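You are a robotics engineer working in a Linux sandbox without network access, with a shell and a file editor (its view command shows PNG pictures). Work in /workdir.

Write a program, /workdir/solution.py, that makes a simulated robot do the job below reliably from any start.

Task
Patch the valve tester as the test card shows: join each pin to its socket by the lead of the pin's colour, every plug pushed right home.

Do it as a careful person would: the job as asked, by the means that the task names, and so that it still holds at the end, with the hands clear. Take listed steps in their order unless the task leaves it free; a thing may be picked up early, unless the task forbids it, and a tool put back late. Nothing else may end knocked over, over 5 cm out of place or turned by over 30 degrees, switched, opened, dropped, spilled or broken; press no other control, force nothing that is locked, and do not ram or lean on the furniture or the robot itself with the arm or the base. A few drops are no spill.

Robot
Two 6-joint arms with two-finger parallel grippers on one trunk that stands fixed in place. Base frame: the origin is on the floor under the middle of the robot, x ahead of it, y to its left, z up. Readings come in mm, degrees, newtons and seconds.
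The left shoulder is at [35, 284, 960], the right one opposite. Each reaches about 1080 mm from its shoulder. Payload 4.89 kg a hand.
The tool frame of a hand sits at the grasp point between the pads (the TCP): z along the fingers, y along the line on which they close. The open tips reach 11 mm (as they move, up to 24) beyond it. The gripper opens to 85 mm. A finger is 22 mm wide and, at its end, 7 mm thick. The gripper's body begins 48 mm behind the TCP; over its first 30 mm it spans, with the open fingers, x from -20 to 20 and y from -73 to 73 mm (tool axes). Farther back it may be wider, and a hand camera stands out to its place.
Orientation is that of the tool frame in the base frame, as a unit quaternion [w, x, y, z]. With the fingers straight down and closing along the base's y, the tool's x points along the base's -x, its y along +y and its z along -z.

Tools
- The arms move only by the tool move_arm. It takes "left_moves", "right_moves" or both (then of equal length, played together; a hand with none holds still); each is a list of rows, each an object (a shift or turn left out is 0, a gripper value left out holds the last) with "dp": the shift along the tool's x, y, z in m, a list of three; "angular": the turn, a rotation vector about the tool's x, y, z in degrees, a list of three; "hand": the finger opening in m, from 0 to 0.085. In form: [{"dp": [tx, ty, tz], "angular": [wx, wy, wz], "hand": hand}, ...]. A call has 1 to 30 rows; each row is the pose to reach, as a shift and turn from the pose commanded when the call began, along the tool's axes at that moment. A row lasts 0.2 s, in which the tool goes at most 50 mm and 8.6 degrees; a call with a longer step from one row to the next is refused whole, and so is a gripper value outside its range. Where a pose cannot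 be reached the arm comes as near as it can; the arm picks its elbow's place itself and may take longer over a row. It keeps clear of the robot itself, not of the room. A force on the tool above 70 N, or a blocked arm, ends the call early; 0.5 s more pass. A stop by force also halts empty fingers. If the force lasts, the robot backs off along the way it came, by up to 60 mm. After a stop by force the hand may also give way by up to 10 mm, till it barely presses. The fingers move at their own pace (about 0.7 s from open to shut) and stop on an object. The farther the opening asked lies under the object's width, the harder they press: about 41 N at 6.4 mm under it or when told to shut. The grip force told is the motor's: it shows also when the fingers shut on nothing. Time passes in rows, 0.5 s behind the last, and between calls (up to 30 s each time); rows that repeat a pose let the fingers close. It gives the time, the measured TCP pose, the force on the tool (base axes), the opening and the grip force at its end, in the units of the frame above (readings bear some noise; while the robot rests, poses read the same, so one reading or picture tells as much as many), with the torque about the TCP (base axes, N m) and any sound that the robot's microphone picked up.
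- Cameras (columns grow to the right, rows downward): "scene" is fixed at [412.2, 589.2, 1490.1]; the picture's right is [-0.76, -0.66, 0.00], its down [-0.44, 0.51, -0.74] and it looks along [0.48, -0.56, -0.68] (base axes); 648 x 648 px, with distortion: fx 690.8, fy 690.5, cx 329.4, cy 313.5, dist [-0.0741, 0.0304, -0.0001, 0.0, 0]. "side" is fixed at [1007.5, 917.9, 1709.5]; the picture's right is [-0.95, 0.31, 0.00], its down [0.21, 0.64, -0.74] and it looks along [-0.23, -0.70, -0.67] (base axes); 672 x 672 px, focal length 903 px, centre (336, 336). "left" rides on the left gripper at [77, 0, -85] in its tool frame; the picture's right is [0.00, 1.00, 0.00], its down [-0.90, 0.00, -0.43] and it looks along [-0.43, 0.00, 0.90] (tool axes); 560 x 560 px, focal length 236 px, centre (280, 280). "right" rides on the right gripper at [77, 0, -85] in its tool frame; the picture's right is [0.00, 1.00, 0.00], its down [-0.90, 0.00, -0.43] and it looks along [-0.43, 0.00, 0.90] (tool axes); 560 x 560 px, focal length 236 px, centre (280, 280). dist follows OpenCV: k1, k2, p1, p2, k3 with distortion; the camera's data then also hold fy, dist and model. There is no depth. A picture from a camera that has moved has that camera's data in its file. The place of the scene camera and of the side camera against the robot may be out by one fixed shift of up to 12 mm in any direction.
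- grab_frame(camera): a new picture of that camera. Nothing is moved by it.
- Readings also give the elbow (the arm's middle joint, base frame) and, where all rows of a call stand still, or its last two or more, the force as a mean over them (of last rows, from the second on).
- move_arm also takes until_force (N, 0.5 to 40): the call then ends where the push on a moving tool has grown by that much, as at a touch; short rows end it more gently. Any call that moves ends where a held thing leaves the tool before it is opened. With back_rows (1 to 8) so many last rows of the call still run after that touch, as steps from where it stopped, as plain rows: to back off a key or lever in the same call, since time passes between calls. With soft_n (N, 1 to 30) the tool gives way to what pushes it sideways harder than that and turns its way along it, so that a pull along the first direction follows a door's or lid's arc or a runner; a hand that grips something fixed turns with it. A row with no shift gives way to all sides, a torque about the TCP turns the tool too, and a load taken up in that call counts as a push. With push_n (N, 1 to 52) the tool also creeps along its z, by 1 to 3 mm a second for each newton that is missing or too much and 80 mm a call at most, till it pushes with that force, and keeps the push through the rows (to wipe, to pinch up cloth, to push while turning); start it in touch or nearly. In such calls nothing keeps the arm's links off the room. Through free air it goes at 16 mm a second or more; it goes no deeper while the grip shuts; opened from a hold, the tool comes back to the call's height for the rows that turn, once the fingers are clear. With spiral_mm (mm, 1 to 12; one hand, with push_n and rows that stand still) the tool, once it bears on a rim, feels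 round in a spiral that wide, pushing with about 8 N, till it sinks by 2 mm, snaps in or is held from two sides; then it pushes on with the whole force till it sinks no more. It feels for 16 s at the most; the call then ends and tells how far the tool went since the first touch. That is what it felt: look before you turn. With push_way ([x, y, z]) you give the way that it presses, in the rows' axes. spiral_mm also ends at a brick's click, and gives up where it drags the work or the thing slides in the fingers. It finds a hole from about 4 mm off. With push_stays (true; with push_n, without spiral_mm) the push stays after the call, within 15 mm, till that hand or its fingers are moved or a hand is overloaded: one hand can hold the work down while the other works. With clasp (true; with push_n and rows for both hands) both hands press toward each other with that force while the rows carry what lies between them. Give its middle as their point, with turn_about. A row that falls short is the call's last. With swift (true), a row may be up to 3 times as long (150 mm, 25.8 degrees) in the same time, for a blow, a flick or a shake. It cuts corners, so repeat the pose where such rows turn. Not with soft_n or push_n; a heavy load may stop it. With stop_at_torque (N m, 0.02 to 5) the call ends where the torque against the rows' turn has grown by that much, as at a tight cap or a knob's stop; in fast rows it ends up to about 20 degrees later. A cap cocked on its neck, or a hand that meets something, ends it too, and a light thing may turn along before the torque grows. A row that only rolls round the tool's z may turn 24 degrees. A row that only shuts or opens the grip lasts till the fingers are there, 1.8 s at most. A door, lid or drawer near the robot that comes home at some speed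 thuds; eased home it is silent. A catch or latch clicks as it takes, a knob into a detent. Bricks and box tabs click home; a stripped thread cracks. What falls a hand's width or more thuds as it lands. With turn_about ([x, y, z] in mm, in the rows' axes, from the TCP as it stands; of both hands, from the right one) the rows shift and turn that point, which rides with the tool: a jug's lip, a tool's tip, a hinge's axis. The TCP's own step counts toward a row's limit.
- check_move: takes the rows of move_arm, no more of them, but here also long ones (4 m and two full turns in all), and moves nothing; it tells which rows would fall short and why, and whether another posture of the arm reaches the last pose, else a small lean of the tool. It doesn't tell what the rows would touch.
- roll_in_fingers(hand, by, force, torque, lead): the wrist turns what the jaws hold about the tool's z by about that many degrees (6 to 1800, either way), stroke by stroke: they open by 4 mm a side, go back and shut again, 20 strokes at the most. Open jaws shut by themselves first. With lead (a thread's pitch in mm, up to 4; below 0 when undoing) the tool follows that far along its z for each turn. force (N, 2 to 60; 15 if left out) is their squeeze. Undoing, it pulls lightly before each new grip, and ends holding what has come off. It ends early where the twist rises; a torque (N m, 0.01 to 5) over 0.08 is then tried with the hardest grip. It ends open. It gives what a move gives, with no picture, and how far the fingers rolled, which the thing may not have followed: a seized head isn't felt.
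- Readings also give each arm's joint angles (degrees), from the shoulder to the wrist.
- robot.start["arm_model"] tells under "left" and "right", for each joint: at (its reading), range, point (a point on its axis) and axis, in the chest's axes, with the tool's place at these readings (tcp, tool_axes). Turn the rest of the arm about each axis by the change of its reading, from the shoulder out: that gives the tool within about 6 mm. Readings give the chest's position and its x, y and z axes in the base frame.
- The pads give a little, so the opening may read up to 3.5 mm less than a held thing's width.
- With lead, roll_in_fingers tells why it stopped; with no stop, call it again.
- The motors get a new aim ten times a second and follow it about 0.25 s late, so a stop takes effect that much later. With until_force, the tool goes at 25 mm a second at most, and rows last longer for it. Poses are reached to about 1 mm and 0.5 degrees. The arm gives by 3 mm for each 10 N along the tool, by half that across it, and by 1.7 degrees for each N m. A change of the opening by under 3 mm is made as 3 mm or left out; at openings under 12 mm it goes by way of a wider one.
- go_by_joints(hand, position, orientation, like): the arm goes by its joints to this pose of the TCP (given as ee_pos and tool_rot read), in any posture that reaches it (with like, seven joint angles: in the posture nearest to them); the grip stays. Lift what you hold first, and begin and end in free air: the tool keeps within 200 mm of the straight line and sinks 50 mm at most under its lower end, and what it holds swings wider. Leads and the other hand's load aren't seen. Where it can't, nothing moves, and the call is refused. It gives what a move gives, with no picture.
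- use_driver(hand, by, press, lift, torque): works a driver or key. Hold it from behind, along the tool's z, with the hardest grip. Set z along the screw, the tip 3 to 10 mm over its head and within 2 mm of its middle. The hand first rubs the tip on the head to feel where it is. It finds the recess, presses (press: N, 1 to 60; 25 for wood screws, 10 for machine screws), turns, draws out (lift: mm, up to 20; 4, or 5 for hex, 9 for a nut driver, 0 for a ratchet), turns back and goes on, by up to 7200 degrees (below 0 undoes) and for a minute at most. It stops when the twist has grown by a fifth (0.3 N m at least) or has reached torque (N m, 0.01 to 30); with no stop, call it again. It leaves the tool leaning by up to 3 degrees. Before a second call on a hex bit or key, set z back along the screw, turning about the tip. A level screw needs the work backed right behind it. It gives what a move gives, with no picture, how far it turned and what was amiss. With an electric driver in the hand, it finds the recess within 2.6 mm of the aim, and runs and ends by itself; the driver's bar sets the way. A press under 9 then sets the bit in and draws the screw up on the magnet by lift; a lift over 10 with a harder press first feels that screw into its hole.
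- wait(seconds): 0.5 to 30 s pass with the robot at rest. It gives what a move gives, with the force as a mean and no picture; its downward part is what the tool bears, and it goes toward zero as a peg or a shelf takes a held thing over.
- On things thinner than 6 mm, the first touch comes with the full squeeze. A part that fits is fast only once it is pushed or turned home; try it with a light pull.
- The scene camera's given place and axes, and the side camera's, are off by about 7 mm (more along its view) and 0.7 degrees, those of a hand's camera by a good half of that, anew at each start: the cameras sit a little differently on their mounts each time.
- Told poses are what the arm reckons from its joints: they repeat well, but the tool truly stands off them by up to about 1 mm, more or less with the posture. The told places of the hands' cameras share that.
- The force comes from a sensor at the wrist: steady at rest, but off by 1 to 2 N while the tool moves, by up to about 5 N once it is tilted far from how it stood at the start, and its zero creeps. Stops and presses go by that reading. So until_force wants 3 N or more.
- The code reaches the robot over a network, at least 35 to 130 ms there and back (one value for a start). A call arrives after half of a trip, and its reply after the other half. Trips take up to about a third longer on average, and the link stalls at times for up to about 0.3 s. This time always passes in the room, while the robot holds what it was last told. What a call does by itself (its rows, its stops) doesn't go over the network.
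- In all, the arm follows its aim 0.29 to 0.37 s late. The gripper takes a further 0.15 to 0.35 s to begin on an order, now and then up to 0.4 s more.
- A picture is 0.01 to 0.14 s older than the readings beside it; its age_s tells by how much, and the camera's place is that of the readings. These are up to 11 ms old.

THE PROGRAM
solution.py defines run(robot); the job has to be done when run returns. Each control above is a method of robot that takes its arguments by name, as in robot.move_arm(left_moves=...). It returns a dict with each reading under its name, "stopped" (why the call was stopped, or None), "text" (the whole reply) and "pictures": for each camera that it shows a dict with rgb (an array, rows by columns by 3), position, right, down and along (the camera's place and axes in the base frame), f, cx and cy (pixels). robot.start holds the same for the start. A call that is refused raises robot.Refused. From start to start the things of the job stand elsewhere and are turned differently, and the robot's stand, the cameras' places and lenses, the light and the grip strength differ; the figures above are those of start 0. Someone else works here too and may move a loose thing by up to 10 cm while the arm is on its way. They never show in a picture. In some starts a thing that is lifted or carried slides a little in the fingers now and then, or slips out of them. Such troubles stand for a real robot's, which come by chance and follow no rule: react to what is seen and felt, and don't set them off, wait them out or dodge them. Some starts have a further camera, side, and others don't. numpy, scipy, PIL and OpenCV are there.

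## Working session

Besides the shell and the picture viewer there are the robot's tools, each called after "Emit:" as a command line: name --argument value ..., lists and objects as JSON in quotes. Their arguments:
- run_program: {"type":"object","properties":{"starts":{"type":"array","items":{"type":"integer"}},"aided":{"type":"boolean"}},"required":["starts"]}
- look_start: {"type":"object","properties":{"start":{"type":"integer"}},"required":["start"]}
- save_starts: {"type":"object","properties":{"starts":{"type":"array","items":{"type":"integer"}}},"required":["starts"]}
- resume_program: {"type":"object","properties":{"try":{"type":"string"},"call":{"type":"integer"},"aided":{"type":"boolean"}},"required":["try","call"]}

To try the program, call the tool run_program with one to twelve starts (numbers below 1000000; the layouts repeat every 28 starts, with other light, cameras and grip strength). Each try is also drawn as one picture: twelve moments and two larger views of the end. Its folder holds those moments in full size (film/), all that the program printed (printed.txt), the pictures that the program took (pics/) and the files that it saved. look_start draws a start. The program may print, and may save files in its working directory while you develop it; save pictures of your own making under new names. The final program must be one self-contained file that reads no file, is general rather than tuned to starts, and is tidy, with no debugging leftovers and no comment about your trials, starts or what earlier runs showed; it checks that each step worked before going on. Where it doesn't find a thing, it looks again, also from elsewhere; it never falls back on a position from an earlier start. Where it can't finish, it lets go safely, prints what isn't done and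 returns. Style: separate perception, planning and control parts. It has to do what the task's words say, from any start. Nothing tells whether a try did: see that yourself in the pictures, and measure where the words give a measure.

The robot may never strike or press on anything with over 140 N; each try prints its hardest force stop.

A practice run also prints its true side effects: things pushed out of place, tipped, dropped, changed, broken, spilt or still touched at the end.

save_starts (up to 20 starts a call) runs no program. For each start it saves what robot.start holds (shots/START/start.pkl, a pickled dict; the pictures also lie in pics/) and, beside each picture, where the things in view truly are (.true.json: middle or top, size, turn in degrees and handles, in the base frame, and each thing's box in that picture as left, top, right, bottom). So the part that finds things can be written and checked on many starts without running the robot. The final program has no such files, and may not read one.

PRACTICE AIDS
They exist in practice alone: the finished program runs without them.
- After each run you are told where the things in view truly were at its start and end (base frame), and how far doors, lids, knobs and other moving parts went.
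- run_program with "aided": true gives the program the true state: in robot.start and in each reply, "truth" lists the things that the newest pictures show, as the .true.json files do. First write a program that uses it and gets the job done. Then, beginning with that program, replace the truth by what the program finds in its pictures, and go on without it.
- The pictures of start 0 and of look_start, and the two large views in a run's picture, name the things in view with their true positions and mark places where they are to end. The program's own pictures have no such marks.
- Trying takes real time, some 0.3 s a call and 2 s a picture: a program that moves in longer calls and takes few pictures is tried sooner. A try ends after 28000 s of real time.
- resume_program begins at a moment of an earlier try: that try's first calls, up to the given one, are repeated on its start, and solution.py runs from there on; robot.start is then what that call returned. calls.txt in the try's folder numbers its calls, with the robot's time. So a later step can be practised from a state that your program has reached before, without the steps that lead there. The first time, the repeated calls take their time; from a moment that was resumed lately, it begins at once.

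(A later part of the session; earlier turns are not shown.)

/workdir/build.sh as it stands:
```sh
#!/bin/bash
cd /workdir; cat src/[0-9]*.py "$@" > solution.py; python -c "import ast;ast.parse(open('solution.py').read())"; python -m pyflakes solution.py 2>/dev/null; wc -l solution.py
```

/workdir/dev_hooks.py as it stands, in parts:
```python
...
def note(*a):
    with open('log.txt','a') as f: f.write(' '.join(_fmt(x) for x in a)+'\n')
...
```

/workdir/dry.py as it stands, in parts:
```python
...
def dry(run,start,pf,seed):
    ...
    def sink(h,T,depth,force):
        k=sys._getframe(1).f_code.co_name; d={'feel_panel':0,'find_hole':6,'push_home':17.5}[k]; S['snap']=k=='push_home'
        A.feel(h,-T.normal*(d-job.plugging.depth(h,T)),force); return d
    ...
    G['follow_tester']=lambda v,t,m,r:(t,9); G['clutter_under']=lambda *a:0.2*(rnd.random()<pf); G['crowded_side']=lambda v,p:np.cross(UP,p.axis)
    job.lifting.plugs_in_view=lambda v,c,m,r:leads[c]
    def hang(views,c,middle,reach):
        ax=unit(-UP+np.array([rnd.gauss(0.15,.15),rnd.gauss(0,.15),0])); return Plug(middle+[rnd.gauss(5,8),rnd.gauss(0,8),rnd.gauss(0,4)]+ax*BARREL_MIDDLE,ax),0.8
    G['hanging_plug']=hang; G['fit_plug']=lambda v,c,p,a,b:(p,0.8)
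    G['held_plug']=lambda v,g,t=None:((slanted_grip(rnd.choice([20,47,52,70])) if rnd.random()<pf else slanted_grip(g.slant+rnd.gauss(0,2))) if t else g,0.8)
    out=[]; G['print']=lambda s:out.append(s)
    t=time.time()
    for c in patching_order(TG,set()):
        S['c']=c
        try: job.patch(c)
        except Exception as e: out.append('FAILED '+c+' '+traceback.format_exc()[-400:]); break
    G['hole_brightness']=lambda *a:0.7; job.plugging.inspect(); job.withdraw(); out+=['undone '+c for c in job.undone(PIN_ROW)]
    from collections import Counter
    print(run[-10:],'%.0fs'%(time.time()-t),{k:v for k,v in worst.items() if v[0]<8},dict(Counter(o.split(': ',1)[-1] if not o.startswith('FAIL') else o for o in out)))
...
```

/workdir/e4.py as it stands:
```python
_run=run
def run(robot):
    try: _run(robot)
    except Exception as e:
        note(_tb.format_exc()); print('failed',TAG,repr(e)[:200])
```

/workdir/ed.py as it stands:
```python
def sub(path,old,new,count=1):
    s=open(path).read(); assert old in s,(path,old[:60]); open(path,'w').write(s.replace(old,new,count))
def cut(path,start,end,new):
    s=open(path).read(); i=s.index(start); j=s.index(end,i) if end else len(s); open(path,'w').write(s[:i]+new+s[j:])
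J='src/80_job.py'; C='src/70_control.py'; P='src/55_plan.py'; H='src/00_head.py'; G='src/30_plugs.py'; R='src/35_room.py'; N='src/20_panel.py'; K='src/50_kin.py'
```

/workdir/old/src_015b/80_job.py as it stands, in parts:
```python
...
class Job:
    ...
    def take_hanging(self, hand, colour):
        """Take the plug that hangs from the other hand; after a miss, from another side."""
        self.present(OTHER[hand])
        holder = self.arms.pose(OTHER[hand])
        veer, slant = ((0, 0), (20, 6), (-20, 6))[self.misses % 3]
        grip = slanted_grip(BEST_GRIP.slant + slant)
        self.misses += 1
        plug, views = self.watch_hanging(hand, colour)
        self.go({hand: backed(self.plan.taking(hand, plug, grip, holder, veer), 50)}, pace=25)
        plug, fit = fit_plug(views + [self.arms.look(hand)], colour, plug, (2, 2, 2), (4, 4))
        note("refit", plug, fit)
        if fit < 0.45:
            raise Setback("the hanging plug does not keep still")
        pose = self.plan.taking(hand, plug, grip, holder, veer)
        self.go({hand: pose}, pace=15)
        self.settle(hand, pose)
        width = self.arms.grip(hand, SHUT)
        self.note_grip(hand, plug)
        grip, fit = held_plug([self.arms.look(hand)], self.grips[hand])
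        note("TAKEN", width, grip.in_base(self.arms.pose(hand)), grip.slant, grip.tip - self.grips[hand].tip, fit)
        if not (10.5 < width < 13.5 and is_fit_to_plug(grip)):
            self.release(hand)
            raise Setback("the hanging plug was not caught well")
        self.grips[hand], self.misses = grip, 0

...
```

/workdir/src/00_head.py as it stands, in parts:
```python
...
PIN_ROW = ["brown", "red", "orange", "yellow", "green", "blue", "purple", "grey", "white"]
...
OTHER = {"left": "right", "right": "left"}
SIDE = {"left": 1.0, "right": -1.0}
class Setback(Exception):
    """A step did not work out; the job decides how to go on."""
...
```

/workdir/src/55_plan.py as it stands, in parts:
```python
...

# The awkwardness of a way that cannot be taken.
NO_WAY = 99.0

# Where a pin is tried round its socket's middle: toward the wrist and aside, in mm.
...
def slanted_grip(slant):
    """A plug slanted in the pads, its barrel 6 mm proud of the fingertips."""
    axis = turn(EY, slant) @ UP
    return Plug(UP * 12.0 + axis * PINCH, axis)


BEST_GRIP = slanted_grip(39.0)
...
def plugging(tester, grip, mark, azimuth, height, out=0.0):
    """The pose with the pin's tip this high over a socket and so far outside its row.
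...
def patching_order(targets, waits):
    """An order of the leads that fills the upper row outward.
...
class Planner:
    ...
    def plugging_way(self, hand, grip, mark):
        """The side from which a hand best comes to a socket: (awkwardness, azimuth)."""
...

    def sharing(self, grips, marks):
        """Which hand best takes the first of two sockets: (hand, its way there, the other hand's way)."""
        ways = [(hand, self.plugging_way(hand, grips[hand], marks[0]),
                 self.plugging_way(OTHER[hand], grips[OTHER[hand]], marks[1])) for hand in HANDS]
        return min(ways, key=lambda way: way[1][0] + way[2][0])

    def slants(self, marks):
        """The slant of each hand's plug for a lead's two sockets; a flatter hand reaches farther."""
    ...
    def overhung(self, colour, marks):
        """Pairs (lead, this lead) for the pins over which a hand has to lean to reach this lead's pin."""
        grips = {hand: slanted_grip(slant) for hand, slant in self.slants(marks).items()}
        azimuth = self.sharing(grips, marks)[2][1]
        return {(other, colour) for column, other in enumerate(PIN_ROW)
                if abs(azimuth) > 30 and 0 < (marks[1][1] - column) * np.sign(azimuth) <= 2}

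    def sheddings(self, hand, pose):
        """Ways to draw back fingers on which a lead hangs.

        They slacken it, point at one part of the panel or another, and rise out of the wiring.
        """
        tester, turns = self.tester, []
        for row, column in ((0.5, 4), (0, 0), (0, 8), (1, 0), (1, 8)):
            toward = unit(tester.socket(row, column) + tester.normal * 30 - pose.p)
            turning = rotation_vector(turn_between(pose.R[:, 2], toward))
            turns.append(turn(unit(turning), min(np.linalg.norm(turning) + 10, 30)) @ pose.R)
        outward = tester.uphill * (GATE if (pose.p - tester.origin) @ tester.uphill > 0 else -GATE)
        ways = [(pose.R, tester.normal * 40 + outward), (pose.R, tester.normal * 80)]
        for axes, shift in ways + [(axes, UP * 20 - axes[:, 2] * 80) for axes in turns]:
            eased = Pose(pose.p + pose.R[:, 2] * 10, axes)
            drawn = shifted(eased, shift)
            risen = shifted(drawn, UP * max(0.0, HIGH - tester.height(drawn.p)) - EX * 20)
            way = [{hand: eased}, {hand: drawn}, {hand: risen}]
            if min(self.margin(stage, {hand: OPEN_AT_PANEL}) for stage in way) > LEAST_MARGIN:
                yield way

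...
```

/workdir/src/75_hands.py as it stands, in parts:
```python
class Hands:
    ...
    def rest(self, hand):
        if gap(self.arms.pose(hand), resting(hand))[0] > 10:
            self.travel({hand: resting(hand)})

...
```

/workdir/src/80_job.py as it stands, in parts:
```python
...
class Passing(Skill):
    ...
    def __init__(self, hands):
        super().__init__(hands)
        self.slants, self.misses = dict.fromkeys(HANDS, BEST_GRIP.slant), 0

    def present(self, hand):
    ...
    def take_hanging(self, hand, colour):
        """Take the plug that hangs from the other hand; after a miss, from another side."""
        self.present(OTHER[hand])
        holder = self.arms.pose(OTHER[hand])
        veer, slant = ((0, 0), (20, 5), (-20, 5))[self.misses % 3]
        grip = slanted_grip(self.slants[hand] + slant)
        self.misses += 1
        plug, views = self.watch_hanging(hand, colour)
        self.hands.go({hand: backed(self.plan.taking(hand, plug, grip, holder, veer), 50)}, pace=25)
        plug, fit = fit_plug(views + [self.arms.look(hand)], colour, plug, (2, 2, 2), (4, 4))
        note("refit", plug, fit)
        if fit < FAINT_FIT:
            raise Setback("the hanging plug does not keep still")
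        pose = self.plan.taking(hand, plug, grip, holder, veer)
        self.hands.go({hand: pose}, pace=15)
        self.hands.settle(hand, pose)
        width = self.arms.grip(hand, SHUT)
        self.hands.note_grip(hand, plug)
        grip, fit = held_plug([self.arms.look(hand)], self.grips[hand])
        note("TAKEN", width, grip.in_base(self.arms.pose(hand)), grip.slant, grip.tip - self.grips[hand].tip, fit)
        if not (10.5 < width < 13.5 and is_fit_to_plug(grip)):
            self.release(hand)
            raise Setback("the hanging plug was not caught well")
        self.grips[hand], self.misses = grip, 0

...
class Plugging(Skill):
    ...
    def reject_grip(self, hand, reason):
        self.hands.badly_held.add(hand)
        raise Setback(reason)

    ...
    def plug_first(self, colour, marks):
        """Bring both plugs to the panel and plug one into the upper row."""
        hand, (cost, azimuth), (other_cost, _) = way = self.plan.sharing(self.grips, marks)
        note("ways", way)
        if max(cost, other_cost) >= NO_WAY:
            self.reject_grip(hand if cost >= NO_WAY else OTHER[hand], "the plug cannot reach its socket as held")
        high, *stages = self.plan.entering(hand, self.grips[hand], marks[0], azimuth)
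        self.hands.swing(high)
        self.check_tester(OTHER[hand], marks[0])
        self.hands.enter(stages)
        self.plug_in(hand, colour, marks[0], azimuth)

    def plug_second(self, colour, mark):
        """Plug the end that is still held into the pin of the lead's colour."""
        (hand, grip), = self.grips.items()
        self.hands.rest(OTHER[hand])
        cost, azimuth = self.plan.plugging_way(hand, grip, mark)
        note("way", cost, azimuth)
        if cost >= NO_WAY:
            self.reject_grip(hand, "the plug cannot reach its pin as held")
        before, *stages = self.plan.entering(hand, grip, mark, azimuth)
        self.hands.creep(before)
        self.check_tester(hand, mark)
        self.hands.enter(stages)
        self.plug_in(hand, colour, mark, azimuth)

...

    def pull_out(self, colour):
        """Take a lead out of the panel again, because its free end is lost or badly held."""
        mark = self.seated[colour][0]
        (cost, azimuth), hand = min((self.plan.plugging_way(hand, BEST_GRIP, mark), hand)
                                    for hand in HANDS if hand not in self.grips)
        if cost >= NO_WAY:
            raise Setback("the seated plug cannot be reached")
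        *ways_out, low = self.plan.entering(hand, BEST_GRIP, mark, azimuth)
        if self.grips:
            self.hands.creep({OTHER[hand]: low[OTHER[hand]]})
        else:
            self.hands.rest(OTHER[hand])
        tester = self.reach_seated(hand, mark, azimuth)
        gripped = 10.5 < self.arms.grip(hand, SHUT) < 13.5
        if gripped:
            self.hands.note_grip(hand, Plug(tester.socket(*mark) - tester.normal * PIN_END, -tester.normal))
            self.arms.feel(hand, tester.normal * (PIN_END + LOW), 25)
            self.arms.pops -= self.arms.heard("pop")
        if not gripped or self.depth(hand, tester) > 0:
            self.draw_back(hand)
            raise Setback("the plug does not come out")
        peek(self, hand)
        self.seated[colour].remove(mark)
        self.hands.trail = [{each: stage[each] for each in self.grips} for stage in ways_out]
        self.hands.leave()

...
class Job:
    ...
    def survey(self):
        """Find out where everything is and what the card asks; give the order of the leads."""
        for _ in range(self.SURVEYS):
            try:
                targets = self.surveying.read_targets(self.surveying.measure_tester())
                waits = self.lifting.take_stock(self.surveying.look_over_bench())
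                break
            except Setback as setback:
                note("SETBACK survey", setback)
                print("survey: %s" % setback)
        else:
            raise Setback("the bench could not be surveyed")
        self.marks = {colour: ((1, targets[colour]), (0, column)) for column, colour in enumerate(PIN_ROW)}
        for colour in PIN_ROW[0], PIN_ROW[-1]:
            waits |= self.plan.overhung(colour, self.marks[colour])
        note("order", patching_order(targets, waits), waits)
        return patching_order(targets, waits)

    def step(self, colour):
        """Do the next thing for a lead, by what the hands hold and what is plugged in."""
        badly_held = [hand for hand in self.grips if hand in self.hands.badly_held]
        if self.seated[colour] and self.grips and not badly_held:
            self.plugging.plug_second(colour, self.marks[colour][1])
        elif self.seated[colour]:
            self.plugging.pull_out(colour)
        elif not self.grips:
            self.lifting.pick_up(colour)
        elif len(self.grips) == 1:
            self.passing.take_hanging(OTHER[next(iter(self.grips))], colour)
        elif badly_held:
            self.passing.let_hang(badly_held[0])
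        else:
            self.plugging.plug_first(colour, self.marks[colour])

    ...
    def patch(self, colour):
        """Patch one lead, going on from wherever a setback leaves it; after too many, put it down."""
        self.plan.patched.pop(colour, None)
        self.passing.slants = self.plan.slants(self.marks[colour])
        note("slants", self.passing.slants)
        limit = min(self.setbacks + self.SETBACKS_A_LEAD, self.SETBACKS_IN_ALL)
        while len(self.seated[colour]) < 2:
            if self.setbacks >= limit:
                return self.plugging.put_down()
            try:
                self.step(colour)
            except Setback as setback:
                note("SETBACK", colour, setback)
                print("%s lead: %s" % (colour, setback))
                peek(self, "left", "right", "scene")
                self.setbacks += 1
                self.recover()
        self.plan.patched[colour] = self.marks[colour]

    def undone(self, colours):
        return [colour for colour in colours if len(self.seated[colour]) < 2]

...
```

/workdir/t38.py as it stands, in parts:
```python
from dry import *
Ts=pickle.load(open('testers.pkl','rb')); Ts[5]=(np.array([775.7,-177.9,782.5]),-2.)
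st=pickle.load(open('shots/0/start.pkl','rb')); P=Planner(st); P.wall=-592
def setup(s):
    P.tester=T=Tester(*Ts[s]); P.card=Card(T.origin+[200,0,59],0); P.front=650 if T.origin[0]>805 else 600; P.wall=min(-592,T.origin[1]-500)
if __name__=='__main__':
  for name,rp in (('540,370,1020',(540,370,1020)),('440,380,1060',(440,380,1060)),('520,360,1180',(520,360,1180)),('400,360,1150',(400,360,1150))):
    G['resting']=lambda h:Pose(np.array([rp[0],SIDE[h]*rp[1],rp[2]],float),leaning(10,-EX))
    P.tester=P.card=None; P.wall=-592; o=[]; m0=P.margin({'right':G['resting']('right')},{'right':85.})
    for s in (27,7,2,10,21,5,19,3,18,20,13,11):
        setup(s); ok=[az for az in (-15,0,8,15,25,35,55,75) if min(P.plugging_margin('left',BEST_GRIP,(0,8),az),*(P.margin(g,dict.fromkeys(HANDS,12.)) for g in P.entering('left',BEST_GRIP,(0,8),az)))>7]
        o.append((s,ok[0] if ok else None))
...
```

```bash
cd /workdir && cat > p3.py <<'E'
from ed import *
cut(P,"    def sharing(self","    def sheddings(self",'''    def pin_way(self, hand, grip, pin):
        """How a hand best brings a plug toward its pin: (awkwardness, azimuth, the pin that it takes).

        If it can hardly reach there, it takes a free pin nearer by, and the other hand moves the plug on.
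        """
        cost, azimuth = self.plugging_way(hand, grip, pin)
        ways = [(cost + 2 * DETOUR * (abs(azimuth) > 30), azimuth, pin)]
        if ways[0][0] > DETOUR > self.plugging_way(OTHER[hand], BEST_GRIP, pin)[0]:
            taken = [marks[1] for marks in self.patched.values()]
            for column in pin[1] - int(SIDE[hand]) * np.arange(1, 4):
                if 0 <= column < 9 and (0, column) not in taken:
                    cost, azimuth = self.plugging_way(hand, grip, (0, column))
                    ways.append((cost + DETOUR + abs(azimuth) / 10, azimuth, (0, int(column))))
        return min(ways)

    def sharing(self, grips, marks):
        """Which hand best takes a lead's upper socket: (hand, its way there, the other's way to the pin)."""
        ways = [(hand, self.plugging_way(hand, grips[hand], marks[0]),
                 self.pin_way(OTHER[hand], grips[OTHER[hand]], marks[1])) for hand in HANDS]
        return min(ways, key=lambda way: way[1][0] + way[2][0])

    def waiting_for(self, colour, marks):
        """Pairs (lead, this lead) for the pins that have to stay free if this lead needs a detour."""
        _, _, (_, _, (_, column)) = self.sharing(dict.fromkeys(HANDS, BEST_GRIP), marks)
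        low, high = sorted((column, marks[1][1]))
        return {(other, colour) for other in PIN_ROW[low:high + 1] if other != colour}

''')
sub(P,'''# The awkwardness of a way that cannot be taken.
NO_WAY = 99.0
''','''# The awkwardness of a way that cannot be taken, and of one by another pin.
NO_WAY, DETOUR = 99.0, 8.0
''')
sub(J,"        self.slants, self.misses = dict.fromkeys(HANDS, BEST_GRIP.slant), 0\n","        self.misses = 0\n")
sub(J,"slanted_grip(self.slants[hand] + slant)","slanted_grip(BEST_GRIP.slant + slant)")
sub(J,"(other_cost, _) = way","(other_cost, *_) = way")
cut(J,"    def plug_second(self","        before, *stages",'''    def plug_second(self, colour, pin):
        """Plug the end that is still held into its pin, or into one on the way there."""
        (hand, grip), = self.grips.items()
        self.hands.rest(OTHER[hand])
        cost, azimuth, mark = self.plan.pin_way(hand, grip, pin)
        note("way", cost, azimuth, mark)
        if cost >= NO_WAY:
            self.reject_grip(hand, "the plug cannot reach its pin as held")
''')
cut(J,"    def pull_out(self","        *ways_out",'''    def pull_out(self, colour, pin):
        """Take a lead's last plug out again: to move it on to its pin, or as its free end is lost."""
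        mark, onward = self.seated[colour][-1], [pin] * (len(self.seated[colour]) == 2)
        costs = {hand: sum(self.plan.plugging_way(hand, BEST_GRIP, each)[0] for each in [mark] + onward)
                 for hand in HANDS if hand not in self.grips}
        hand = min(costs, key=costs.get)
        if costs[hand] >= NO_WAY:
            raise Setback("the seated plug cannot be reached")
        _, azimuth = self.plan.plugging_way(hand, BEST_GRIP, mark)
''')
sub(J,"self.plugging.pull_out(colour)","self.plugging.pull_out(colour, self.marks[colour][1])")
sub(J,"self.plan.overhung(colour","self.plan.waiting_for(colour")
sub(J,'''        self.passing.slants = self.plan.slants(self.marks[colour])
        note("slants", self.passing.slants)
''','')
sub(J,"        while len(self.seated[colour]) < 2:\n","        while self.undone([colour]):\n")
sub(J,"if len(self.seated[colour]) < 2]","if tuple(self.seated[colour]) != self.marks.get(colour)]")
E
python p3.py; ./build.sh dev_hooks.py e4.py
cat > t42.py <<'E'
from t38 import *
Ts[27]=(np.array([836.6,-183.4,782.4]),7.6)
TG=dict(zip(PIN_ROW,[2,1,0,6,7,5,4,3,8]))
marks={c:((1,TG[c]),(0,i)) for i,c in enumerate(PIN_ROW)}
for s in map(int,sys.argv[1:]):
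    setup(s); P.patched={}; t=time.time(); waits=set()
    if s==27: P.wall=-744
    for c in PIN_ROW[0],PIN_ROW[-1]: waits|=P.waiting_for(c,marks[c])
    o=[]
    for c in patching_order(TG,waits):
        h,a,b=P.sharing({h:BEST_GRIP for h in HANDS},marks[c]); P.patched[c]=marks[c]
        o.append('%s %s%.0f(%.0f)/%.0f(%.0f)%s'%(c[:3],h[0].upper(),a[1],a[0],b[1],b[0],'' if b[2]==marks[c][1] else '*%d'%b[2][1]))
    print(s,'%.0fs'%(time.time()-t),waits,' '.join(o),flush=True)
E
python t42.py 27 2 10 7; sed -i "s/{'feel_panel':0,/{'feel_panel':0,/" dry.py; python dry.py 0 runs/016_start55;  python dry.py 0.2 runs/016_start55
```

```text
2276 solution.py
27 5s {('purple', 'white'), ('blue', 'white'), ('grey', 'white')} yel R-75(0)/8(0) gre R-75(0)/0(0) whi R-75(0)/0(8)*5 blu L75(4)/-8(0) pur L90(1)/-8(0) gre L75(0)/-0(0) bro L75(0)/-8(0) red L90(1)/-8(0) ora L75(0)/-0(0)
2 4s set() blu L75(0)/-8(0) pur L75(0)/-8(0) yel R-55(1)/8(0) gre L75(0)/-8(0) bro L75(0)/-8(0) red L90(1)/-8(0) ora L75(0)/-0(0) gre R-35(3)/0(0) whi R-35(1)/8(1)
10 4s set() blu L75(0)/-8(0) pur L75(0)/-8(0) yel R-75(0)/8(0) gre L75(0)/-8(0) bro L75(0)/-8(0) red L90(1)/-8(0) ora L75(0)/-0(0) gre R-55(1)/0(0) whi R-55(0)/0(0)
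7 4s set() blu L75(0)/-8(0) pur L75(0)/-8(0) yel R-75(1)/8(0) gre L75(0)/-8(0) bro L75(0)/-8(0) red L90(1)/-8(0) ora L75(0)/-0(0) gre R-55(2)/0(0) whi R-35(1)/0(0)
16_start55 31s {} {'the plug cannot reach its socket as held': 10, 'undone white': 1}
16_start55 34s {'draw_back': (7, 'yellow', 'left ball 14 at [ 693. -149.  770.]')} {'a plug left the fingers': 5, 'the plug cannot reach its socket as held': 10, 'undone white': 1}
```

```bash
cd /workdir && python - <<'E'
from ed import *
sub(P,'''            for column in pin[1] - int(SIDE[hand]) * np.arange(1, 4):
                if 0 <= column < 9 and (0, column) not in taken:
                    cost, azimuth = self.plugging_way(hand, grip, (0, column))
                    ways.append((cost + DETOUR + abs(azimuth) / 10, azimuth, (0, int(column))))
''','''            for step in (1, 2, 3):
                spare = (0, pin[1] - int(SIDE[hand]) * step)
                if 0 <= spare[1] < 9 and spare not in taken:
                    cost, azimuth = self.plugging_way(hand, grip, spare)
                    ways.append((cost + DETOUR + step + abs(azimuth) / 20, azimuth, spare))
''')
sub(P,"cost + 2 * DETOUR * (abs(azimuth) > 30)","cost + 3 * DETOUR * (abs(azimuth) > 30)")
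sub('dry.py',"patching_order(TG,set())","patching_order(TG,P.waiting_for('white',job.marks['white']))")
E
cat > t39.py <<'E'
from t38 import *
Ts[27]=(np.array([836.6,-183.4,782.4]),7.6); setup(27); P.wall=-744
for sl in (35,39,43): print([P.plugging_way('left',slanted_grip(sl),(0,c)) for c in (5,6,7,8)])
E
python t39.py; python t42.py 27; python dry.py 0 runs/016_start55;  python dry.py 0.2 runs/016_start55
```

```text
[(0.0, 8.0), (0.175, 15.0), (0.8, 40.0), (99.0, 0.0)]
[(0.0, 8.0), (0.175, 15.0), (0.8, 40.0), (99.0, 0.0)]
[(0.25025728330836045, 15.0), (0.25025728330836045, 15.0), (0.8, 40.0), (99.0, 0.0)]
27 5s {('grey', 'white'), ('purple', 'white')} blu L75(0)/-8(0) yel R-75(0)/8(0) gre R-75(0)/0(0) whi R-75(0)/40(13)*7 pur L90(1)/-8(0) gre L75(0)/-0(0) bro L75(0)/-8(0) red L90(1)/-8(0) ora L75(0)/-0(0)
16_start55 23s {} {}
16_start55 26s {'draw_back': (7, 'green', 'left ball 14 at [ 699. -202.  770.]')} {'a plug left the fingers': 3}
```

```bash
cd /workdir && python - <<'E'
from ed import *
cut(P,"        cost, azimuth = self.plugging_way(hand, grip, pin)\n","    def sharing",'''        def way(mark, more):
            cost, azimuth = self.plugging_way(hand, grip, mark)
            return cost + more + 3 * DETOUR * (abs(azimuth) > 30), azimuth, mark

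        direct = way(pin, 0)
        if not direct[0] > DETOUR > self.plugging_way(OTHER[hand], BEST_GRIP, pin)[0]:
            return direct
        free = {(0, column) for column in range(9)} - {marks[1] for marks in self.patched.values()}
        spares = [((0, pin[1] - int(SIDE[hand]) * step), DETOUR + step) for step in (1, 2, 3)]
        return min([direct] + [way(spare, more) for spare, more in spares if spare in free])

''')
E
python t42.py 27 2; python dry.py 0.1 runs/016_start55; ./build.sh dev_hooks.py e4.py
```

```text
27 5s {('grey', 'white'), ('purple', 'white')} blu L75(0)/-8(0) yel R-75(0)/8(0) gre R-75(0)/0(0) whi R-75(0)/15(12)*6 pur L90(1)/-8(0) gre L75(0)/-0(0) bro L75(0)/-8(0) red L90(1)/-8(0) ora L75(0)/-0(0)
2 4s set() blu L75(0)/-8(0) pur L75(0)/-8(0) yel R-55(1)/8(0) gre L75(0)/-8(0) bro L75(0)/-8(0) red L90(1)/-8(0) ora L75(0)/-0(0) gre R-35(3)/0(0) whi R-35(1)/8(1)
16_start55 31s {} {'a plug left the fingers': 5}
2277 solution.py
```

Emit:
run_program --starts '[83,111,56,58,59,61,63,65,66,68,75,77]'

```text
start 83: the program ran to its end; ended at 1517 s after 642 calls; force stops 0; side effects: none; picture: runs/017_start83/film.png
truly, at the start (base frame, mm): brown test lead middle [697.0, 161.0, 743.0]; brown test plug middle [687.0, 74.0, 746.0], turned 4.0 degrees; brown test plug middle [721.0, 77.0, 746.0], turned 4.0 degrees; red test lead middle [869.0, -491.0, 743.0]; red test plug middle [847.0, -407.0, 746.0], turned 4.0 degrees; red test plug middle [881.0, -404.0, 746.0], turned 4.0 degrees; orange test lead middle [932.0, 142.0, 743.0]; orange test plug middle [915.0, 56.0, 746.0], turned 0.0 degrees; orange test plug middle [949.0, 56.0, 746.0], turned 0.0 degrees; yellow test lead middle [684.0, -394.0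, 743.0]; yellow test plug middle [701.0, -309.0, 746.0], turned -23.0 degrees; yellow test plug middle [733.0, -322.0, 746.0], turned -23.0 degrees; green test lead middle [776.0, 175.0, 743.0]; green test plug middle [764.0, 89.0, 746.0], turned 4.0 degrees; green test plug middle [798.0, 91.0, 746.0], turned 4.0 degrees; blue test lead middle [933.0, -500.0, 743.0]
truly, at the end (base frame, mm): brown test lead middle [823.0, -88.0, 880.0]; brown test plug middle [876.0, -110.0, 811.0], turned 163.0 degrees; brown test plug middle [815.0, -49.0, 792.0], turned -158.0 degrees; red test lead middle [815.0, -74.0, 880.0]; red test plug middle [872.0, -76.0, 811.0], turned -107.0 degrees; red test plug middle [820.0, -83.0, 792.0], turned 63.0 degrees; orange test lead middle [837.0, -91.0, 880.0]; orange test plug middle [868.0, -42.0, 811.0], turned 167.0 degrees; orange test plug middle [824.0, -117.0, 792.0], turned -164.0 degrees; yellow test lead middle [839.0, -198.0, 879.0]; yellow test plug middle [829.0, -150.0, 792.0], turned -32.0 degrees; yellow test plug middle [894.0, -245.0, 811.0], turned 131.0 degrees; green test lead middle [847.0, -223.0, 877.0]; green test plug middle [833.0, -184.0, 792.0], turned -116.0 degrees; green test plug middle [899.0, -278.0, 811.0], turned -94.0 degrees; blue test lead middle [850.0, -242.0, 852.0]
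All nine leads are patched.

start 111: the program ran to its end; ended at 1511 s after 642 calls; force stops 0; side effects: none; picture: runs/017_start111/film.png
truly, at the start (base frame, mm): brown test lead middle [697.0, 161.0, 743.0]; brown test plug middle [687.0, 74.0, 746.0], turned 4.0 degrees; brown test plug middle [721.0, 77.0, 746.0], turned 4.0 degrees; red test lead middle [870.0, -491.0, 743.0]; red test plug middle [847.0, -406.0, 746.0], turned 4.0 degrees; red test plug middle [881.0, -404.0, 746.0], turned 4.0 degrees; orange test lead middle [932.0, 142.0, 743.0]; orange test plug middle [915.0, 56.0, 746.0], turned 0.0 degrees; orange test plug middle [949.0, 56.0, 746.0], turned 0.0 degrees; yellow test lead middle [684.0, -394.0, 743.0]; yellow test plug middle [701.0, -309.0, 746.0], turned -23.0 degrees; yellow test plug middle [733.0, -322.0, 746.0], turned -23.0 degrees; green test lead middle [776.0, 175.0, 743.0]; green test plug middle [764.0, 89.0, 746.0], turned 4.0 degrees; green test plug middle [798.0, 91.0, 746.0], turned 4.0 degrees; blue test lead middle [933.0, -500.0, 743.0]
truly, at the end (base frame, mm): brown test lead middle [821.0, -91.0, 878.0]; brown test plug middle [876.0, -110.0, 811.0], turned 163.0 degrees; brown test plug middle [815.0, -49.0, 792.0], turned -164.0 degrees; red test lead middle [833.0, -106.0, 874.0]; red test plug middle [820.0, -83.0, 792.0], turned 24.0 degrees; red test plug middle [872.0, -76.0, 811.0], turned -57.0 degrees; orange test lead middle [833.0, -90.0, 882.0]; orange test plug middle [868.0, -42.0, 811.0], turned 169.0 degrees; orange test plug middle [824.0, -116.0, 792.0], turned -169.0 degrees; yellow test lead middle [857.0, -178.0, 846.0]; yellow test plug middle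 [894.0, -244.0, 811.0], turned 96.0 degrees; yellow test plug middle [829.0, -150.0, 792.0], turned 23.0 degrees; green test lead middle [846.0, -240.0, 868.0]; green test plug middle [899.0, -278.0, 811.0], turned -34.0 degrees; green test plug middle [833.0, -184.0, 792.0], turned -152.0 degrees; blue test lead middle [849.0, -242.0, 853.0]
All nine leads are patched.

start 56: the program ran to its end; ended at 1533 s after 641 calls; force stops 0; side effects: none; picture: runs/017_start56/film.png
truly, at the start (base frame, mm): brown test lead middle [720.0, 314.0, 743.0]; brown test plug middle [706.0, 229.0, 746.0], turned 2.0 degrees; brown test plug middle [740.0, 229.0, 746.0], turned 2.0 degrees; red test lead middle [865.0, -332.0, 743.0]; red test plug middle [848.0, -246.0, 746.0], turned 0.0 degrees; red test plug middle [882.0, -246.0, 746.0], turned 0.0 degrees; orange test lead middle [932.0, 292.0, 743.0]; orange test plug middle [915.0, 206.0, 746.0], turned 0.0 degrees; orange test plug middle [949.0, 206.0, 746.0], turned 0.0 degrees; yellow test lead middle [693.0, -333.0, 743.0]; yellow test plug middle [700.0, -246.0, 746.0], turned -16.0 degrees; yellow test plug middle [733.0, -255.0, 746.0], turned -16.0 degrees; green test lead middle [790.0, 344.0, 743.0]; green test plug middle [773.0, 258.0, 746.0], turned 0.0 degrees; green test plug middle [807.0, 258.0, 746.0], turned 0.0 degrees; blue test lead middle [964.0, -373.0, 743.0]
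truly, at the end (base frame, mm): brown test lead middle [810.0, 91.0, 866.0]; brown test plug middle [848.0, 45.0, 811.0], turned -176.0 degrees; brown test plug middle [804.0, 119.0, 792.0], turned 177.0 degrees; red test lead middle [806.0, 60.0, 873.0]; red test plug middle [800.0, 85.0, 792.0], turned 25.0 degrees; red test plug middle [852.0, 79.0, 811.0], turned -92.0 degrees; orange test lead middle [790.0, 96.0, 869.0]; orange test plug middle [796.0, 51.0, 792.0], turned -126.0 degrees; orange test plug middle [856.0, 113.0, 811.0], turned 158.0 degrees; yellow test lead middle [817.0, -28.0, 868.0]; yellow test plug middle [832.0, -90.0, 811.0], turned 94.0 degrees; yellow test plug middle [792.0, 17.0, 792.0], turned -15.0 degrees; green test lead middle [790.0, -61.0, 879.0]; green test plug middle [788.0, -17.0, 792.0], turned -105.0 degrees; green test plug middle [829.0, -124.0, 811.0], turned -111.0 degrees; blue test lead middle [787.0, -81.0, 854.0]
grey lead: the lead is not where it was
All nine leads are patched.

start 58: the program ran to its end; ended at 1444 s after 628 calls; force stops 0; side effects: none; picture: runs/017_start58/film.png
truly, at the start (base frame, mm): brown test lead middle [712.0, 197.0, 743.0]; brown test plug middle [700.0, 111.0, 746.0], turned 3.0 degrees; brown test plug middle [734.0, 113.0, 746.0], turned 3.0 degrees; red test lead middle [866.0, -447.0, 743.0]; red test plug middle [846.0, -363.0, 746.0], turned 2.0 degrees; red test plug middle [880.0, -361.0, 746.0], turned 2.0 degrees; orange test lead middle [929.0, 206.0, 743.0]; orange test plug middle [916.0, 120.0, 746.0], turned 3.0 degrees; orange test plug middle [950.0, 121.0, 746.0], turned 3.0 degrees; yellow test lead middle [696.0, -462.0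, 743.0]; yellow test plug middle [696.0, -375.0, 746.0], turned -11.0 degrees; yellow test plug middle [730.0, -382.0, 746.0], turned -11.0 degrees; green test lead middle [791.0, 205.0, 743.0]; green test plug middle [779.0, 118.0, 746.0], turned 3.0 degrees; green test plug middle [813.0, 120.0, 746.0], turned 3.0 degrees; blue test lead middle [997.0, -464.0, 743.0]
truly, at the end (base frame, mm): brown test lead middle [781.0, -40.0, 878.0]; brown test plug middle [836.0, -57.0, 811.0], turned 158.0 degrees; brown test plug middle [773.0, 2.0, 792.0], turned -164.0 degrees; red test lead middle [793.0, -54.0, 873.0]; red test plug middle [779.0, -32.0, 792.0], turned 25.0 degrees; red test plug middle [831.0, -23.0, 811.0], turned -55.0 degrees; orange test lead middle [793.0, -39.0, 881.0]; orange test plug middle [825.0, 11.0, 811.0], turned 161.0 degrees; orange test plug middle [784.0, -65.0, 792.0], turned -168.0 degrees; yellow test lead middle [824.0, -138.0, 873.0]; yellow test plug middle [858.0, -191.0, 811.0], turned 93.0 degrees; yellow test plug middle [789.0, -99.0, 792.0], turned 27.0 degrees; green test lead middle [797.0, -189.0, 872.0]; green test plug middle [863.0, -224.0, 811.0], turned -34.0 degrees; green test plug middle [795.0, -132.0, 792.0], turned -157.0 degrees; blue test lead middle [814.0, -190.0, 856.0]
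All nine leads are patched.

start 59: the program ran to its end; ended at 1435 s after 625 calls; force stops 0; side effects: none; picture: runs/017_start59/film.png
truly, at the start (base frame, mm): brown test lead middle [676.0, 240.0, 743.0]; brown test plug middle [651.0, 156.0, 746.0], turned -5.0 degrees; brown test plug middle [684.0, 153.0, 746.0], turned -5.0 degrees; red test lead middle [815.0, -432.0, 743.0]; red test plug middle [798.0, -346.0, 746.0], turned 0.0 degrees; red test plug middle [832.0, -346.0, 746.0], turned 0.0 degrees; orange test lead middle [875.0, 213.0, 743.0]; orange test plug middle [865.0, 126.0, 746.0], turned 5.0 degrees; orange test plug middle [899.0, 129.0, 746.0], turned 5.0 degrees; yellow test lead middle [689.0, -391.0, 743.0]; yellow test plug middle [655.0, -311.0, 746.0], turned 12.0 degrees; yellow test plug middle [689.0, -304.0, 746.0], turned 12.0 degrees; green test lead middle [650.0, 73.0, 743.0]; green test plug middle [637.0, -14.0, 746.0], turned 3.0 degrees; green test plug middle [671.0, -12.0, 746.0], turned 3.0 degrees; blue test lead middle [940.0, -451.0, 743.0]
truly, at the end (base frame, mm): brown test lead middle [758.0, -45.0, 877.0]; brown test plug middle [811.0, -68.0, 811.0], turned 129.0 degrees; brown test plug middle [758.0, 0.0, 792.0], turned -173.0 degrees; red test lead middle [769.0, -59.0, 874.0]; red test plug middle [758.0, -34.0, 792.0], turned 18.0 degrees; red test plug middle [811.0, -34.0, 812.0], turned -64.0 degrees; orange test lead middle [771.0, -46.0, 881.0]; orange test plug middle [811.0, 0.0, 811.0], turned 135.0 degrees; orange test plug middle [759.0, -68.0, 792.0], turned -177.0 degrees; yellow test lead middle [777.0, -143.0, 878.0]; yellow test plug middle [813.0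, -204.0, 811.0], turned 102.0 degrees; yellow test plug middle [759.0, -102.0, 792.0], turned 27.0 degrees; green test lead middle [780.0, -177.0, 877.0]; green test plug middle [760.0, -136.0, 792.0], turned -148.0 degrees; green test plug middle [814.0, -238.0, 811.0], turned -103.0 degrees; blue test lead middle [768.0, -197.0, 847.0]
All nine leads are patched.

start 61: the program ran to its end; ended at 1412 s after 620 calls; force stops 0; side effects: none; picture: runs/017_start61/film.png
truly, at the start (base frame, mm): brown test lead middle [640.0, 149.0, 743.0]; brown test plug middle [628.0, 63.0, 746.0], turned 3.0 degrees; brown test plug middle [662.0, 65.0, 746.0], turned 3.0 degrees; red test lead middle [812.0, -497.0, 743.0]; red test plug middle [794.0, -412.0, 746.0], turned 1.0 degrees; red test plug middle [828.0, -412.0, 746.0], turned 1.0 degrees; orange test lead middle [883.0, 134.0, 743.0]; orange test plug middle [863.0, 49.0, 746.0], turned -2.0 degrees; orange test plug middle [897.0, 48.0, 746.0], turned -2.0 degrees; yellow test lead middle [644.0, -390.0, 743.0]; yellow test plug middle [650.0, -303.0, 746.0], turned -15.0 degrees; yellow test plug middle [682.0, -312.0, 746.0], turned -15.0 degrees; green test lead middle [716.0, 125.0, 743.0]; green test plug middle [723.0, 38.0, 746.0], turned 15.0 degrees; green test plug middle [755.0, 47.0, 746.0], turned 15.0 degrees; blue test lead middle [864.0, -507.0, 743.0]
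truly, at the end (base frame, mm): brown test lead middle [792.0, -53.0, 846.0]; brown test plug middle [777.0, -42.0, 792.0], turned -109.0 degrees; brown test plug middle [827.0, -112.0, 811.0], turned 96.0 degrees; red test lead middle [786.0, -101.0, 873.0]; red test plug middle [776.0, -76.0, 792.0], turned 17.0 degrees; red test plug middle [828.0, -78.0, 811.0], turned -68.0 degrees; orange test lead middle [790.0, -89.0, 880.0]; orange test plug middle [830.0, -44.0, 811.0], turned 135.0 degrees; orange test plug middle [774.0, -110.0, 792.0], turned -178.0 degrees; yellow test lead middle [795.0, -188.0, 876.0]; yellow test plug middle [822.0, -248.0, 811.0], turned 84.0 degrees; yellow test plug middle [773.0, -144.0, 792.0], turned 12.0 degrees; green test lead middle [782.0, -219.0, 878.0]; green test plug middle [772.0, -178.0, 792.0], turned -154.0 degrees; green test plug middle [820.0, -281.0, 811.0], turned -111.0 degrees; blue test lead middle [778.0, -238.0, 850.0]
All nine leads are patched.

start 63: the program ran to its end; ended at 1518 s after 644 calls; force stops 0; side effects: none; picture: runs/017_start63/film.png
truly, at the start (base frame, mm): brown test lead middle [681.0, 113.0, 743.0]; brown test plug middle [684.0, 26.0, 746.0], turned 13.0 degrees; brown test plug middle [717.0, 34.0, 746.0], turned 13.0 degrees; red test lead middle [866.0, -444.0, 743.0]; red test plug middle [851.0, -358.0, 746.0], turned -2.0 degrees; red test plug middle [885.0, -359.0, 746.0], turned -1.0 degrees; orange test lead middle [932.0, 192.0, 743.0]; orange test plug middle [915.0, 106.0, 746.0], turned 0.0 degrees; orange test plug middle [949.0, 106.0, 746.0], turned 0.0 degrees; yellow test lead middle [733.0, -349.0, 743.0]; yellow test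 plug middle [696.0, -270.0, 746.0], turned 14.0 degrees; yellow test plug middle [729.0, -262.0, 746.0], turned 14.0 degrees; green test lead middle [761.0, 201.0, 743.0]; green test plug middle [771.0, 114.0, 746.0], turned 18.0 degrees; green test plug middle [803.0, 125.0, 746.0], turned 18.0 degrees; blue test lead middle [961.0, -478.0, 743.0]
truly, at the end (base frame, mm): brown test lead middle [829.0, -12.0, 881.0]; brown test plug middle [878.0, -45.0, 811.0], turned 175.0 degrees; brown test plug middle [823.0, 21.0, 792.0], turned -172.0 degrees; red test lead middle [836.0, -36.0, 874.0]; red test plug middle [825.0, -13.0, 792.0], turned 19.0 degrees; red test plug middle [877.0, -11.0, 811.0], turned -62.0 degrees; orange test lead middle [837.0, -20.0, 882.0]; orange test plug middle [876.0, 23.0, 811.0], turned 177.0 degrees; orange test plug middle [826.0, -47.0, 792.0], turned -169.0 degrees; yellow test lead middle [825.0, -142.0, 872.0]; yellow test plug middle [827.0, -81.0, 792.0], turned -36.0 degrees; yellow test plug middle [883.0, -181.0, 811.0], turned 123.0 degrees; green test lead middle [837.0, -158.0, 878.0]; green test plug middle [828.0, -115.0, 792.0], turned -109.0 degrees; green test plug middle [885.0, -215.0, 811.0], turned -101.0 degrees; blue test lead middle [838.0, -179.0, 854.0]
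All nine leads are patched.

start 65: the program ran to its end; ended at 1467 s after 632 calls; force stops 0; side effects: none; picture: runs/017_start65/film.png
truly, at the start (base frame, mm): brown test lead middle [698.0, 208.0, 743.0]; brown test plug middle [645.0, 139.0, 746.0], turned -26.0 degrees; brown test plug middle [676.0, 124.0, 746.0], turned -26.0 degrees; red test lead middle [815.0, -382.0, 743.0]; red test plug middle [798.0, -297.0, 746.0], turned 0.0 degrees; red test plug middle [832.0, -297.0, 746.0], turned 0.0 degrees; orange test lead middle [882.0, 242.0, 743.0]; orange test plug middle [865.0, 156.0, 746.0], turned 0.0 degrees; orange test plug middle [899.0, 156.0, 746.0], turned 0.0 degrees; yellow test lead middle [671.0, -249.0, 743.0]; yellow test plug middle [643.0, -167.0, 746.0], turned 8.0 degrees; yellow test plug middle [677.0, -162.0, 746.0], turned 8.0 degrees; green test lead middle [745.0, 242.0, 744.0]; green test plug middle [728.0, 157.0, 746.0], turned -5.0 degrees; green test plug middle [761.0, 156.0, 746.0], turned 0.0 degrees; blue test lead middle [942.0, -423.0, 743.0]
truly, at the end (base frame, mm): brown test lead middle [770.0, 20.0, 880.0]; brown test plug middle [821.0, -7.0, 811.0], turned 158.0 degrees; brown test plug middle [766.0, 59.0, 792.0], turned -175.0 degrees; red test lead middle [764.0, 35.0, 880.0]; red test plug middle [820.0, 27.0, 811.0], turned -113.0 degrees; red test plug middle [767.0, 25.0, 792.0], turned 55.0 degrees; orange test lead middle [781.0, 17.0, 881.0]; orange test plug middle [819.0, 61.0, 811.0], turned 157.0 degrees; orange test plug middle [769.0, -9.0, 792.0], turned -180.0 degrees; yellow test lead middle [792.0, -82.0, 876.0]; yellow test plug middle [826.0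, -143.0, 811.0], turned 109.0 degrees; yellow test plug middle [770.0, -43.0, 792.0], turned 18.0 degrees; green test lead middle [790.0, -116.0, 877.0]; green test plug middle [771.0, -77.0, 792.0], turned -124.0 degrees; green test plug middle [827.0, -176.0, 811.0], turned -104.0 degrees; blue test lead middle [780.0, -141.0, 851.0]
yellow lead: there is no free way for the arms
All nine leads are patched.

start 66: the program ran to its end; ended at 1674 s after 960 calls; force stops 0; side effects: none; picture: runs/017_start66/film.png
truly, at the start (base frame, mm): brown test lead middle [668.0, 134.0, 743.0]; brown test plug middle [658.0, 47.0, 746.0], turned 5.0 degrees; brown test plug middle [692.0, 50.0, 746.0], turned 5.0 degrees; red test lead middle [828.0, -487.0, 743.0]; red test plug middle [797.0, -401.0, 746.0], turned 9.0 degrees; red test plug middle [832.0, -404.0, 746.0], turned 10.0 degrees; orange test lead middle [882.0, 142.0, 743.0]; orange test plug middle [865.0, 56.0, 746.0], turned 0.0 degrees; orange test plug middle [899.0, 56.0, 746.0], turned 0.0 degrees; yellow test lead middle [659.0, -440.0, 743.0]; yellow test plug middle [644.0, -355.0, 746.0], turned -2.0 degrees; yellow test plug middle [678.0, -356.0, 746.0], turned -2.0 degrees; green test lead middle [743.0, 130.0, 743.0]; green test plug middle [726.0, 45.0, 746.0], turned 0.0 degrees; green test plug middle [760.0, 45.0, 746.0], turned 0.0 degrees; blue test lead middle [867.0, -525.0, 744.0]
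truly, at the end (base frame, mm): brown test lead middle [756.0, -91.0, 878.0]; brown test plug middle [808.0, -115.0, 811.0], turned 132.0 degrees; brown test plug middle [755.0, -47.0, 792.0], turned -173.0 degrees; red test lead middle [861.0, -487.0, 745.0]; red test plug middle [811.0, -422.0, 749.0], turned -114.0 degrees; red test plug middle [827.0, -408.0, 746.0], turned -166.0 degrees; orange test lead middle [772.0, -94.0, 879.0]; orange test plug middle [808.0, -47.0, 811.0], turned 139.0 degrees; orange test plug middle [755.0, -115.0, 792.0], turned -175.0 degrees; yellow test lead middle [777.0, -193.0, 877.0]; yellow test plug middle [809.0, -251.0, 811.0], turned 89.0 degrees; yellow test plug middle [756.0, -149.0, 792.0], turned 14.0 degrees; green test lead middle [750.0, -238.0, 874.0]; green test plug middle [809.0, -285.0, 811.0], turned -46.0 degrees; green test plug middle [756.0, -183.0, 792.0], turned 176.0 degrees; blue test lead middle [765.0, -245.0, 848.0]
red lead: the fingers missed the plug
red lead: the fingers missed the plug
red lead: the fingers missed the plug
red lead: the fingers missed the plug
red lead: the fingers missed the plug
red lead: the fingers missed the plug
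red lead: the fingers missed the plug
red lead: the fingers missed the plug
red lead: the fingers missed the plug
red lead: the fingers missed the plug
red lead: the fingers missed the plug
red lead: the fingers missed the plug
red lead: the fingers missed the plug
red lead: the fingers missed the plug
red lead: the fingers missed the plug
red lead: the fingers missed the plug
red lead: the fingers missed the plug
red lead: the fingers missed the plug
red lead: the fingers missed the plug
red lead: the fingers missed the plug
red lead: the fingers missed the plug
red lead: the fingers missed the plug
red lead: the fingers missed the plug
red lead: the fingers missed the plug
red lead: the fingers missed the plug
red lead: the fingers missed the plug
red lead: the fingers missed the plug
red lead: the fingers missed the plug
red lead: the fingers missed the plug
red lead: the fingers missed the plug
Not patched: red.

start 68: the program ran to its end; ended at 1488 s after 636 calls; force stops 0; side effects: none; picture: runs/017_start68/film.png
truly, at the start (base frame, mm): brown test lead middle [729.0, 331.0, 743.0]; brown test plug middle [698.0, 250.0, 746.0], turned -10.0 degrees; brown test plug middle [732.0, 244.0, 746.0], turned -10.0 degrees; red test lead middle [855.0, -350.0, 743.0]; red test plug middle [847.0, -263.0, 746.0], turned -6.0 degrees; red test plug middle [880.0, -266.0, 746.0], turned -6.0 degrees; orange test lead middle [933.0, 334.0, 743.0]; orange test plug middle [915.0, 248.0, 746.0], turned -1.0 degrees; orange test plug middle [949.0, 248.0, 746.0], turned -1.0 degrees; yellow test lead middle [696.0, -254.0, 743.0]; yellow test plug middle [703.0, -167.0, 746.0], turned -16.0 degrees; yellow test plug middle [735.0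, -176.0, 746.0], turned -16.0 degrees; green test lead middle [789.0, 295.0, 743.0]; green test plug middle [772.0, 209.0, 746.0], turned 1.0 degrees; green test plug middle [806.0, 209.0, 746.0], turned 1.0 degrees; blue test lead middle [930.0, -334.0, 743.0]
truly, at the end (base frame, mm): brown test lead middle [861.0, 111.0, 844.0]; brown test plug middle [891.0, 47.0, 811.0], turned 156.0 degrees; brown test plug middle [848.0, 121.0, 792.0], turned -177.0 degrees; red test lead middle [850.0, 62.0, 873.0]; red test plug middle [843.0, 87.0, 792.0], turned 27.0 degrees; red test plug middle [895.0, 81.0, 811.0], turned -96.0 degrees; orange test lead middle [849.0, 85.0, 882.0]; orange test plug middle [900.0, 114.0, 811.0], turned 149.0 degrees; orange test plug middle [839.0, 54.0, 792.0], turned 169.0 degrees; yellow test lead middle [858.0, -25.0, 868.0]; yellow test plug middle [874.0, -88.0, 811.0], turned 94.0 degrees; yellow test plug middle [835.0, 20.0, 792.0], turned -18.0 degrees; green test lead middle [835.0, -58.0, 878.0]; green test plug middle [830.0, -14.0, 792.0], turned -123.0 degrees; green test plug middle [869.0, -122.0, 811.0], turned -112.0 degrees; blue test lead middle [829.0, -78.0, 853.0]
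All nine leads are patched.

start 75: the program ran to its end; ended at 1451 s after 624 calls; force stops 0; side effects: none; picture: runs/017_start75/film.png
truly, at the start (base frame, mm): brown test lead middle [733.0, 127.0, 745.0]; brown test plug middle [698.0, 48.0, 746.0], turned -16.0 degrees; brown test plug middle [730.0, 39.0, 746.0], turned -16.0 degrees; red test lead middle [868.0, -404.0, 743.0]; red test plug middle [850.0, -318.0, 746.0], turned 0.0 degrees; red test plug middle [884.0, -318.0, 746.0], turned 0.0 degrees; orange test lead middle [932.0, 242.0, 743.0]; orange test plug middle [915.0, 156.0, 746.0], turned 0.0 degrees; orange test plug middle [949.0, 156.0, 746.0], turned 0.0 degrees; yellow test lead middle [723.0, -423.0, 743.0]; yellow test plug middle [698.0, -339.0, 746.0], turned 6.0 degrees; yellow test plug middle [733.0, -336.0, 746.0], turned 5.0 degrees; green test lead middle [680.0, 210.0, 743.0]; green test plug middle [697.0, 124.0, 746.0], turned 23.0 degrees; green test plug middle [729.0, 138.0, 746.0], turned 23.0 degrees; blue test lead middle [949.0, -427.0, 743.0]
truly, at the end (base frame, mm): brown test lead middle [849.0, 47.0, 845.0]; brown test plug middle [839.0, 67.0, 792.0], turned -113.0 degrees; brown test plug middle [884.0, -7.0, 811.0], turned 118.0 degrees; red test lead middle [843.0, 7.0, 872.0]; red test plug middle [835.0, 33.0, 792.0], turned 21.0 degrees; red test plug middle [888.0, 27.0, 811.0], turned -77.0 degrees; orange test lead middle [848.0, 24.0, 882.0]; orange test plug middle [891.0, 61.0, 811.0], turned 152.0 degrees; orange test plug middle [831.0, -1.0, 792.0], turned -169.0 degrees; yellow test lead middle [817.0, -93.0, 874.0]; yellow test plug middle [828.0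, -35.0, 792.0], turned -65.0 degrees; yellow test plug middle [868.0, -142.0, 811.0], turned 146.0 degrees; green test lead middle [820.0, -110.0, 877.0]; green test plug middle [824.0, -68.0, 792.0], turned -131.0 degrees; green test plug middle [864.0, -176.0, 811.0], turned -107.0 degrees; blue test lead middle [824.0, -130.0, 852.0]
All nine leads are patched.

start 77: the program ran to its end; ended at 1470 s after 629 calls; force stops 0; side effects: none; picture: runs/017_start77/film.png
truly, at the start (base frame, mm): brown test lead middle [701.0, 92.0, 743.0]; brown test plug middle [643.0, 27.0, 746.0], turned -30.0 degrees; brown test plug middle [673.0, 10.0, 746.0], turned -30.0 degrees; red test lead middle [801.0, -502.0, 743.0]; red test plug middle [798.0, -415.0, 746.0], turned -9.0 degrees; red test plug middle [831.0, -420.0, 746.0], turned -9.0 degrees; orange test lead middle [882.0, 142.0, 743.0]; orange test plug middle [865.0, 56.0, 746.0], turned 0.0 degrees; orange test plug middle [899.0, 56.0, 746.0], turned 0.0 degrees; yellow test lead middle [690.0, -501.0, 743.0]; yellow test plug middle [655.0, -422.0, 746.0], turned 13.0 degrees; yellow test plug middle [688.0, -414.0, 746.0], turned 13.0 degrees; green test lead middle [744.0, 142.0, 743.0]; green test plug middle [727.0, 57.0, 746.0], turned 0.0 degrees; green test plug middle [761.0, 56.0, 746.0], turned 0.0 degrees; blue test lead middle [942.0, -482.0, 743.0]
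truly, at the end (base frame, mm): brown test lead middle [781.0, -70.0, 879.0]; brown test plug middle [830.0, -102.0, 811.0], turned 131.0 degrees; brown test plug middle [787.0, -28.0, 792.0], turned 165.0 degrees; red test lead middle [790.0, -88.0, 873.0]; red test plug middle [783.0, -61.0, 792.0], turned 10.0 degrees; red test plug middle [835.0, -68.0, 811.0], turned -72.0 degrees; orange test lead middle [796.0, -76.0, 880.0]; orange test plug middle [839.0, -35.0, 811.0], turned 129.0 degrees; orange test plug middle [778.0, -95.0, 792.0], turned 176.0 degrees; yellow test lead middle [790.0, -175.0, 877.0]; yellow test plug middle [812.0, -237.0, 812.0], turned 77.0 degrees; yellow test plug middle [774.0, -129.0, 792.0], turned 9.0 degrees; green test lead middle [756.0, -216.0, 874.0]; green test plug middle [808.0, -271.0, 811.0], turned -55.0 degrees; green test plug middle [769.0, -162.0, 792.0], turned 165.0 degrees; blue test lead middle [768.0, -227.0, 851.0]
All nine leads are patched.
```

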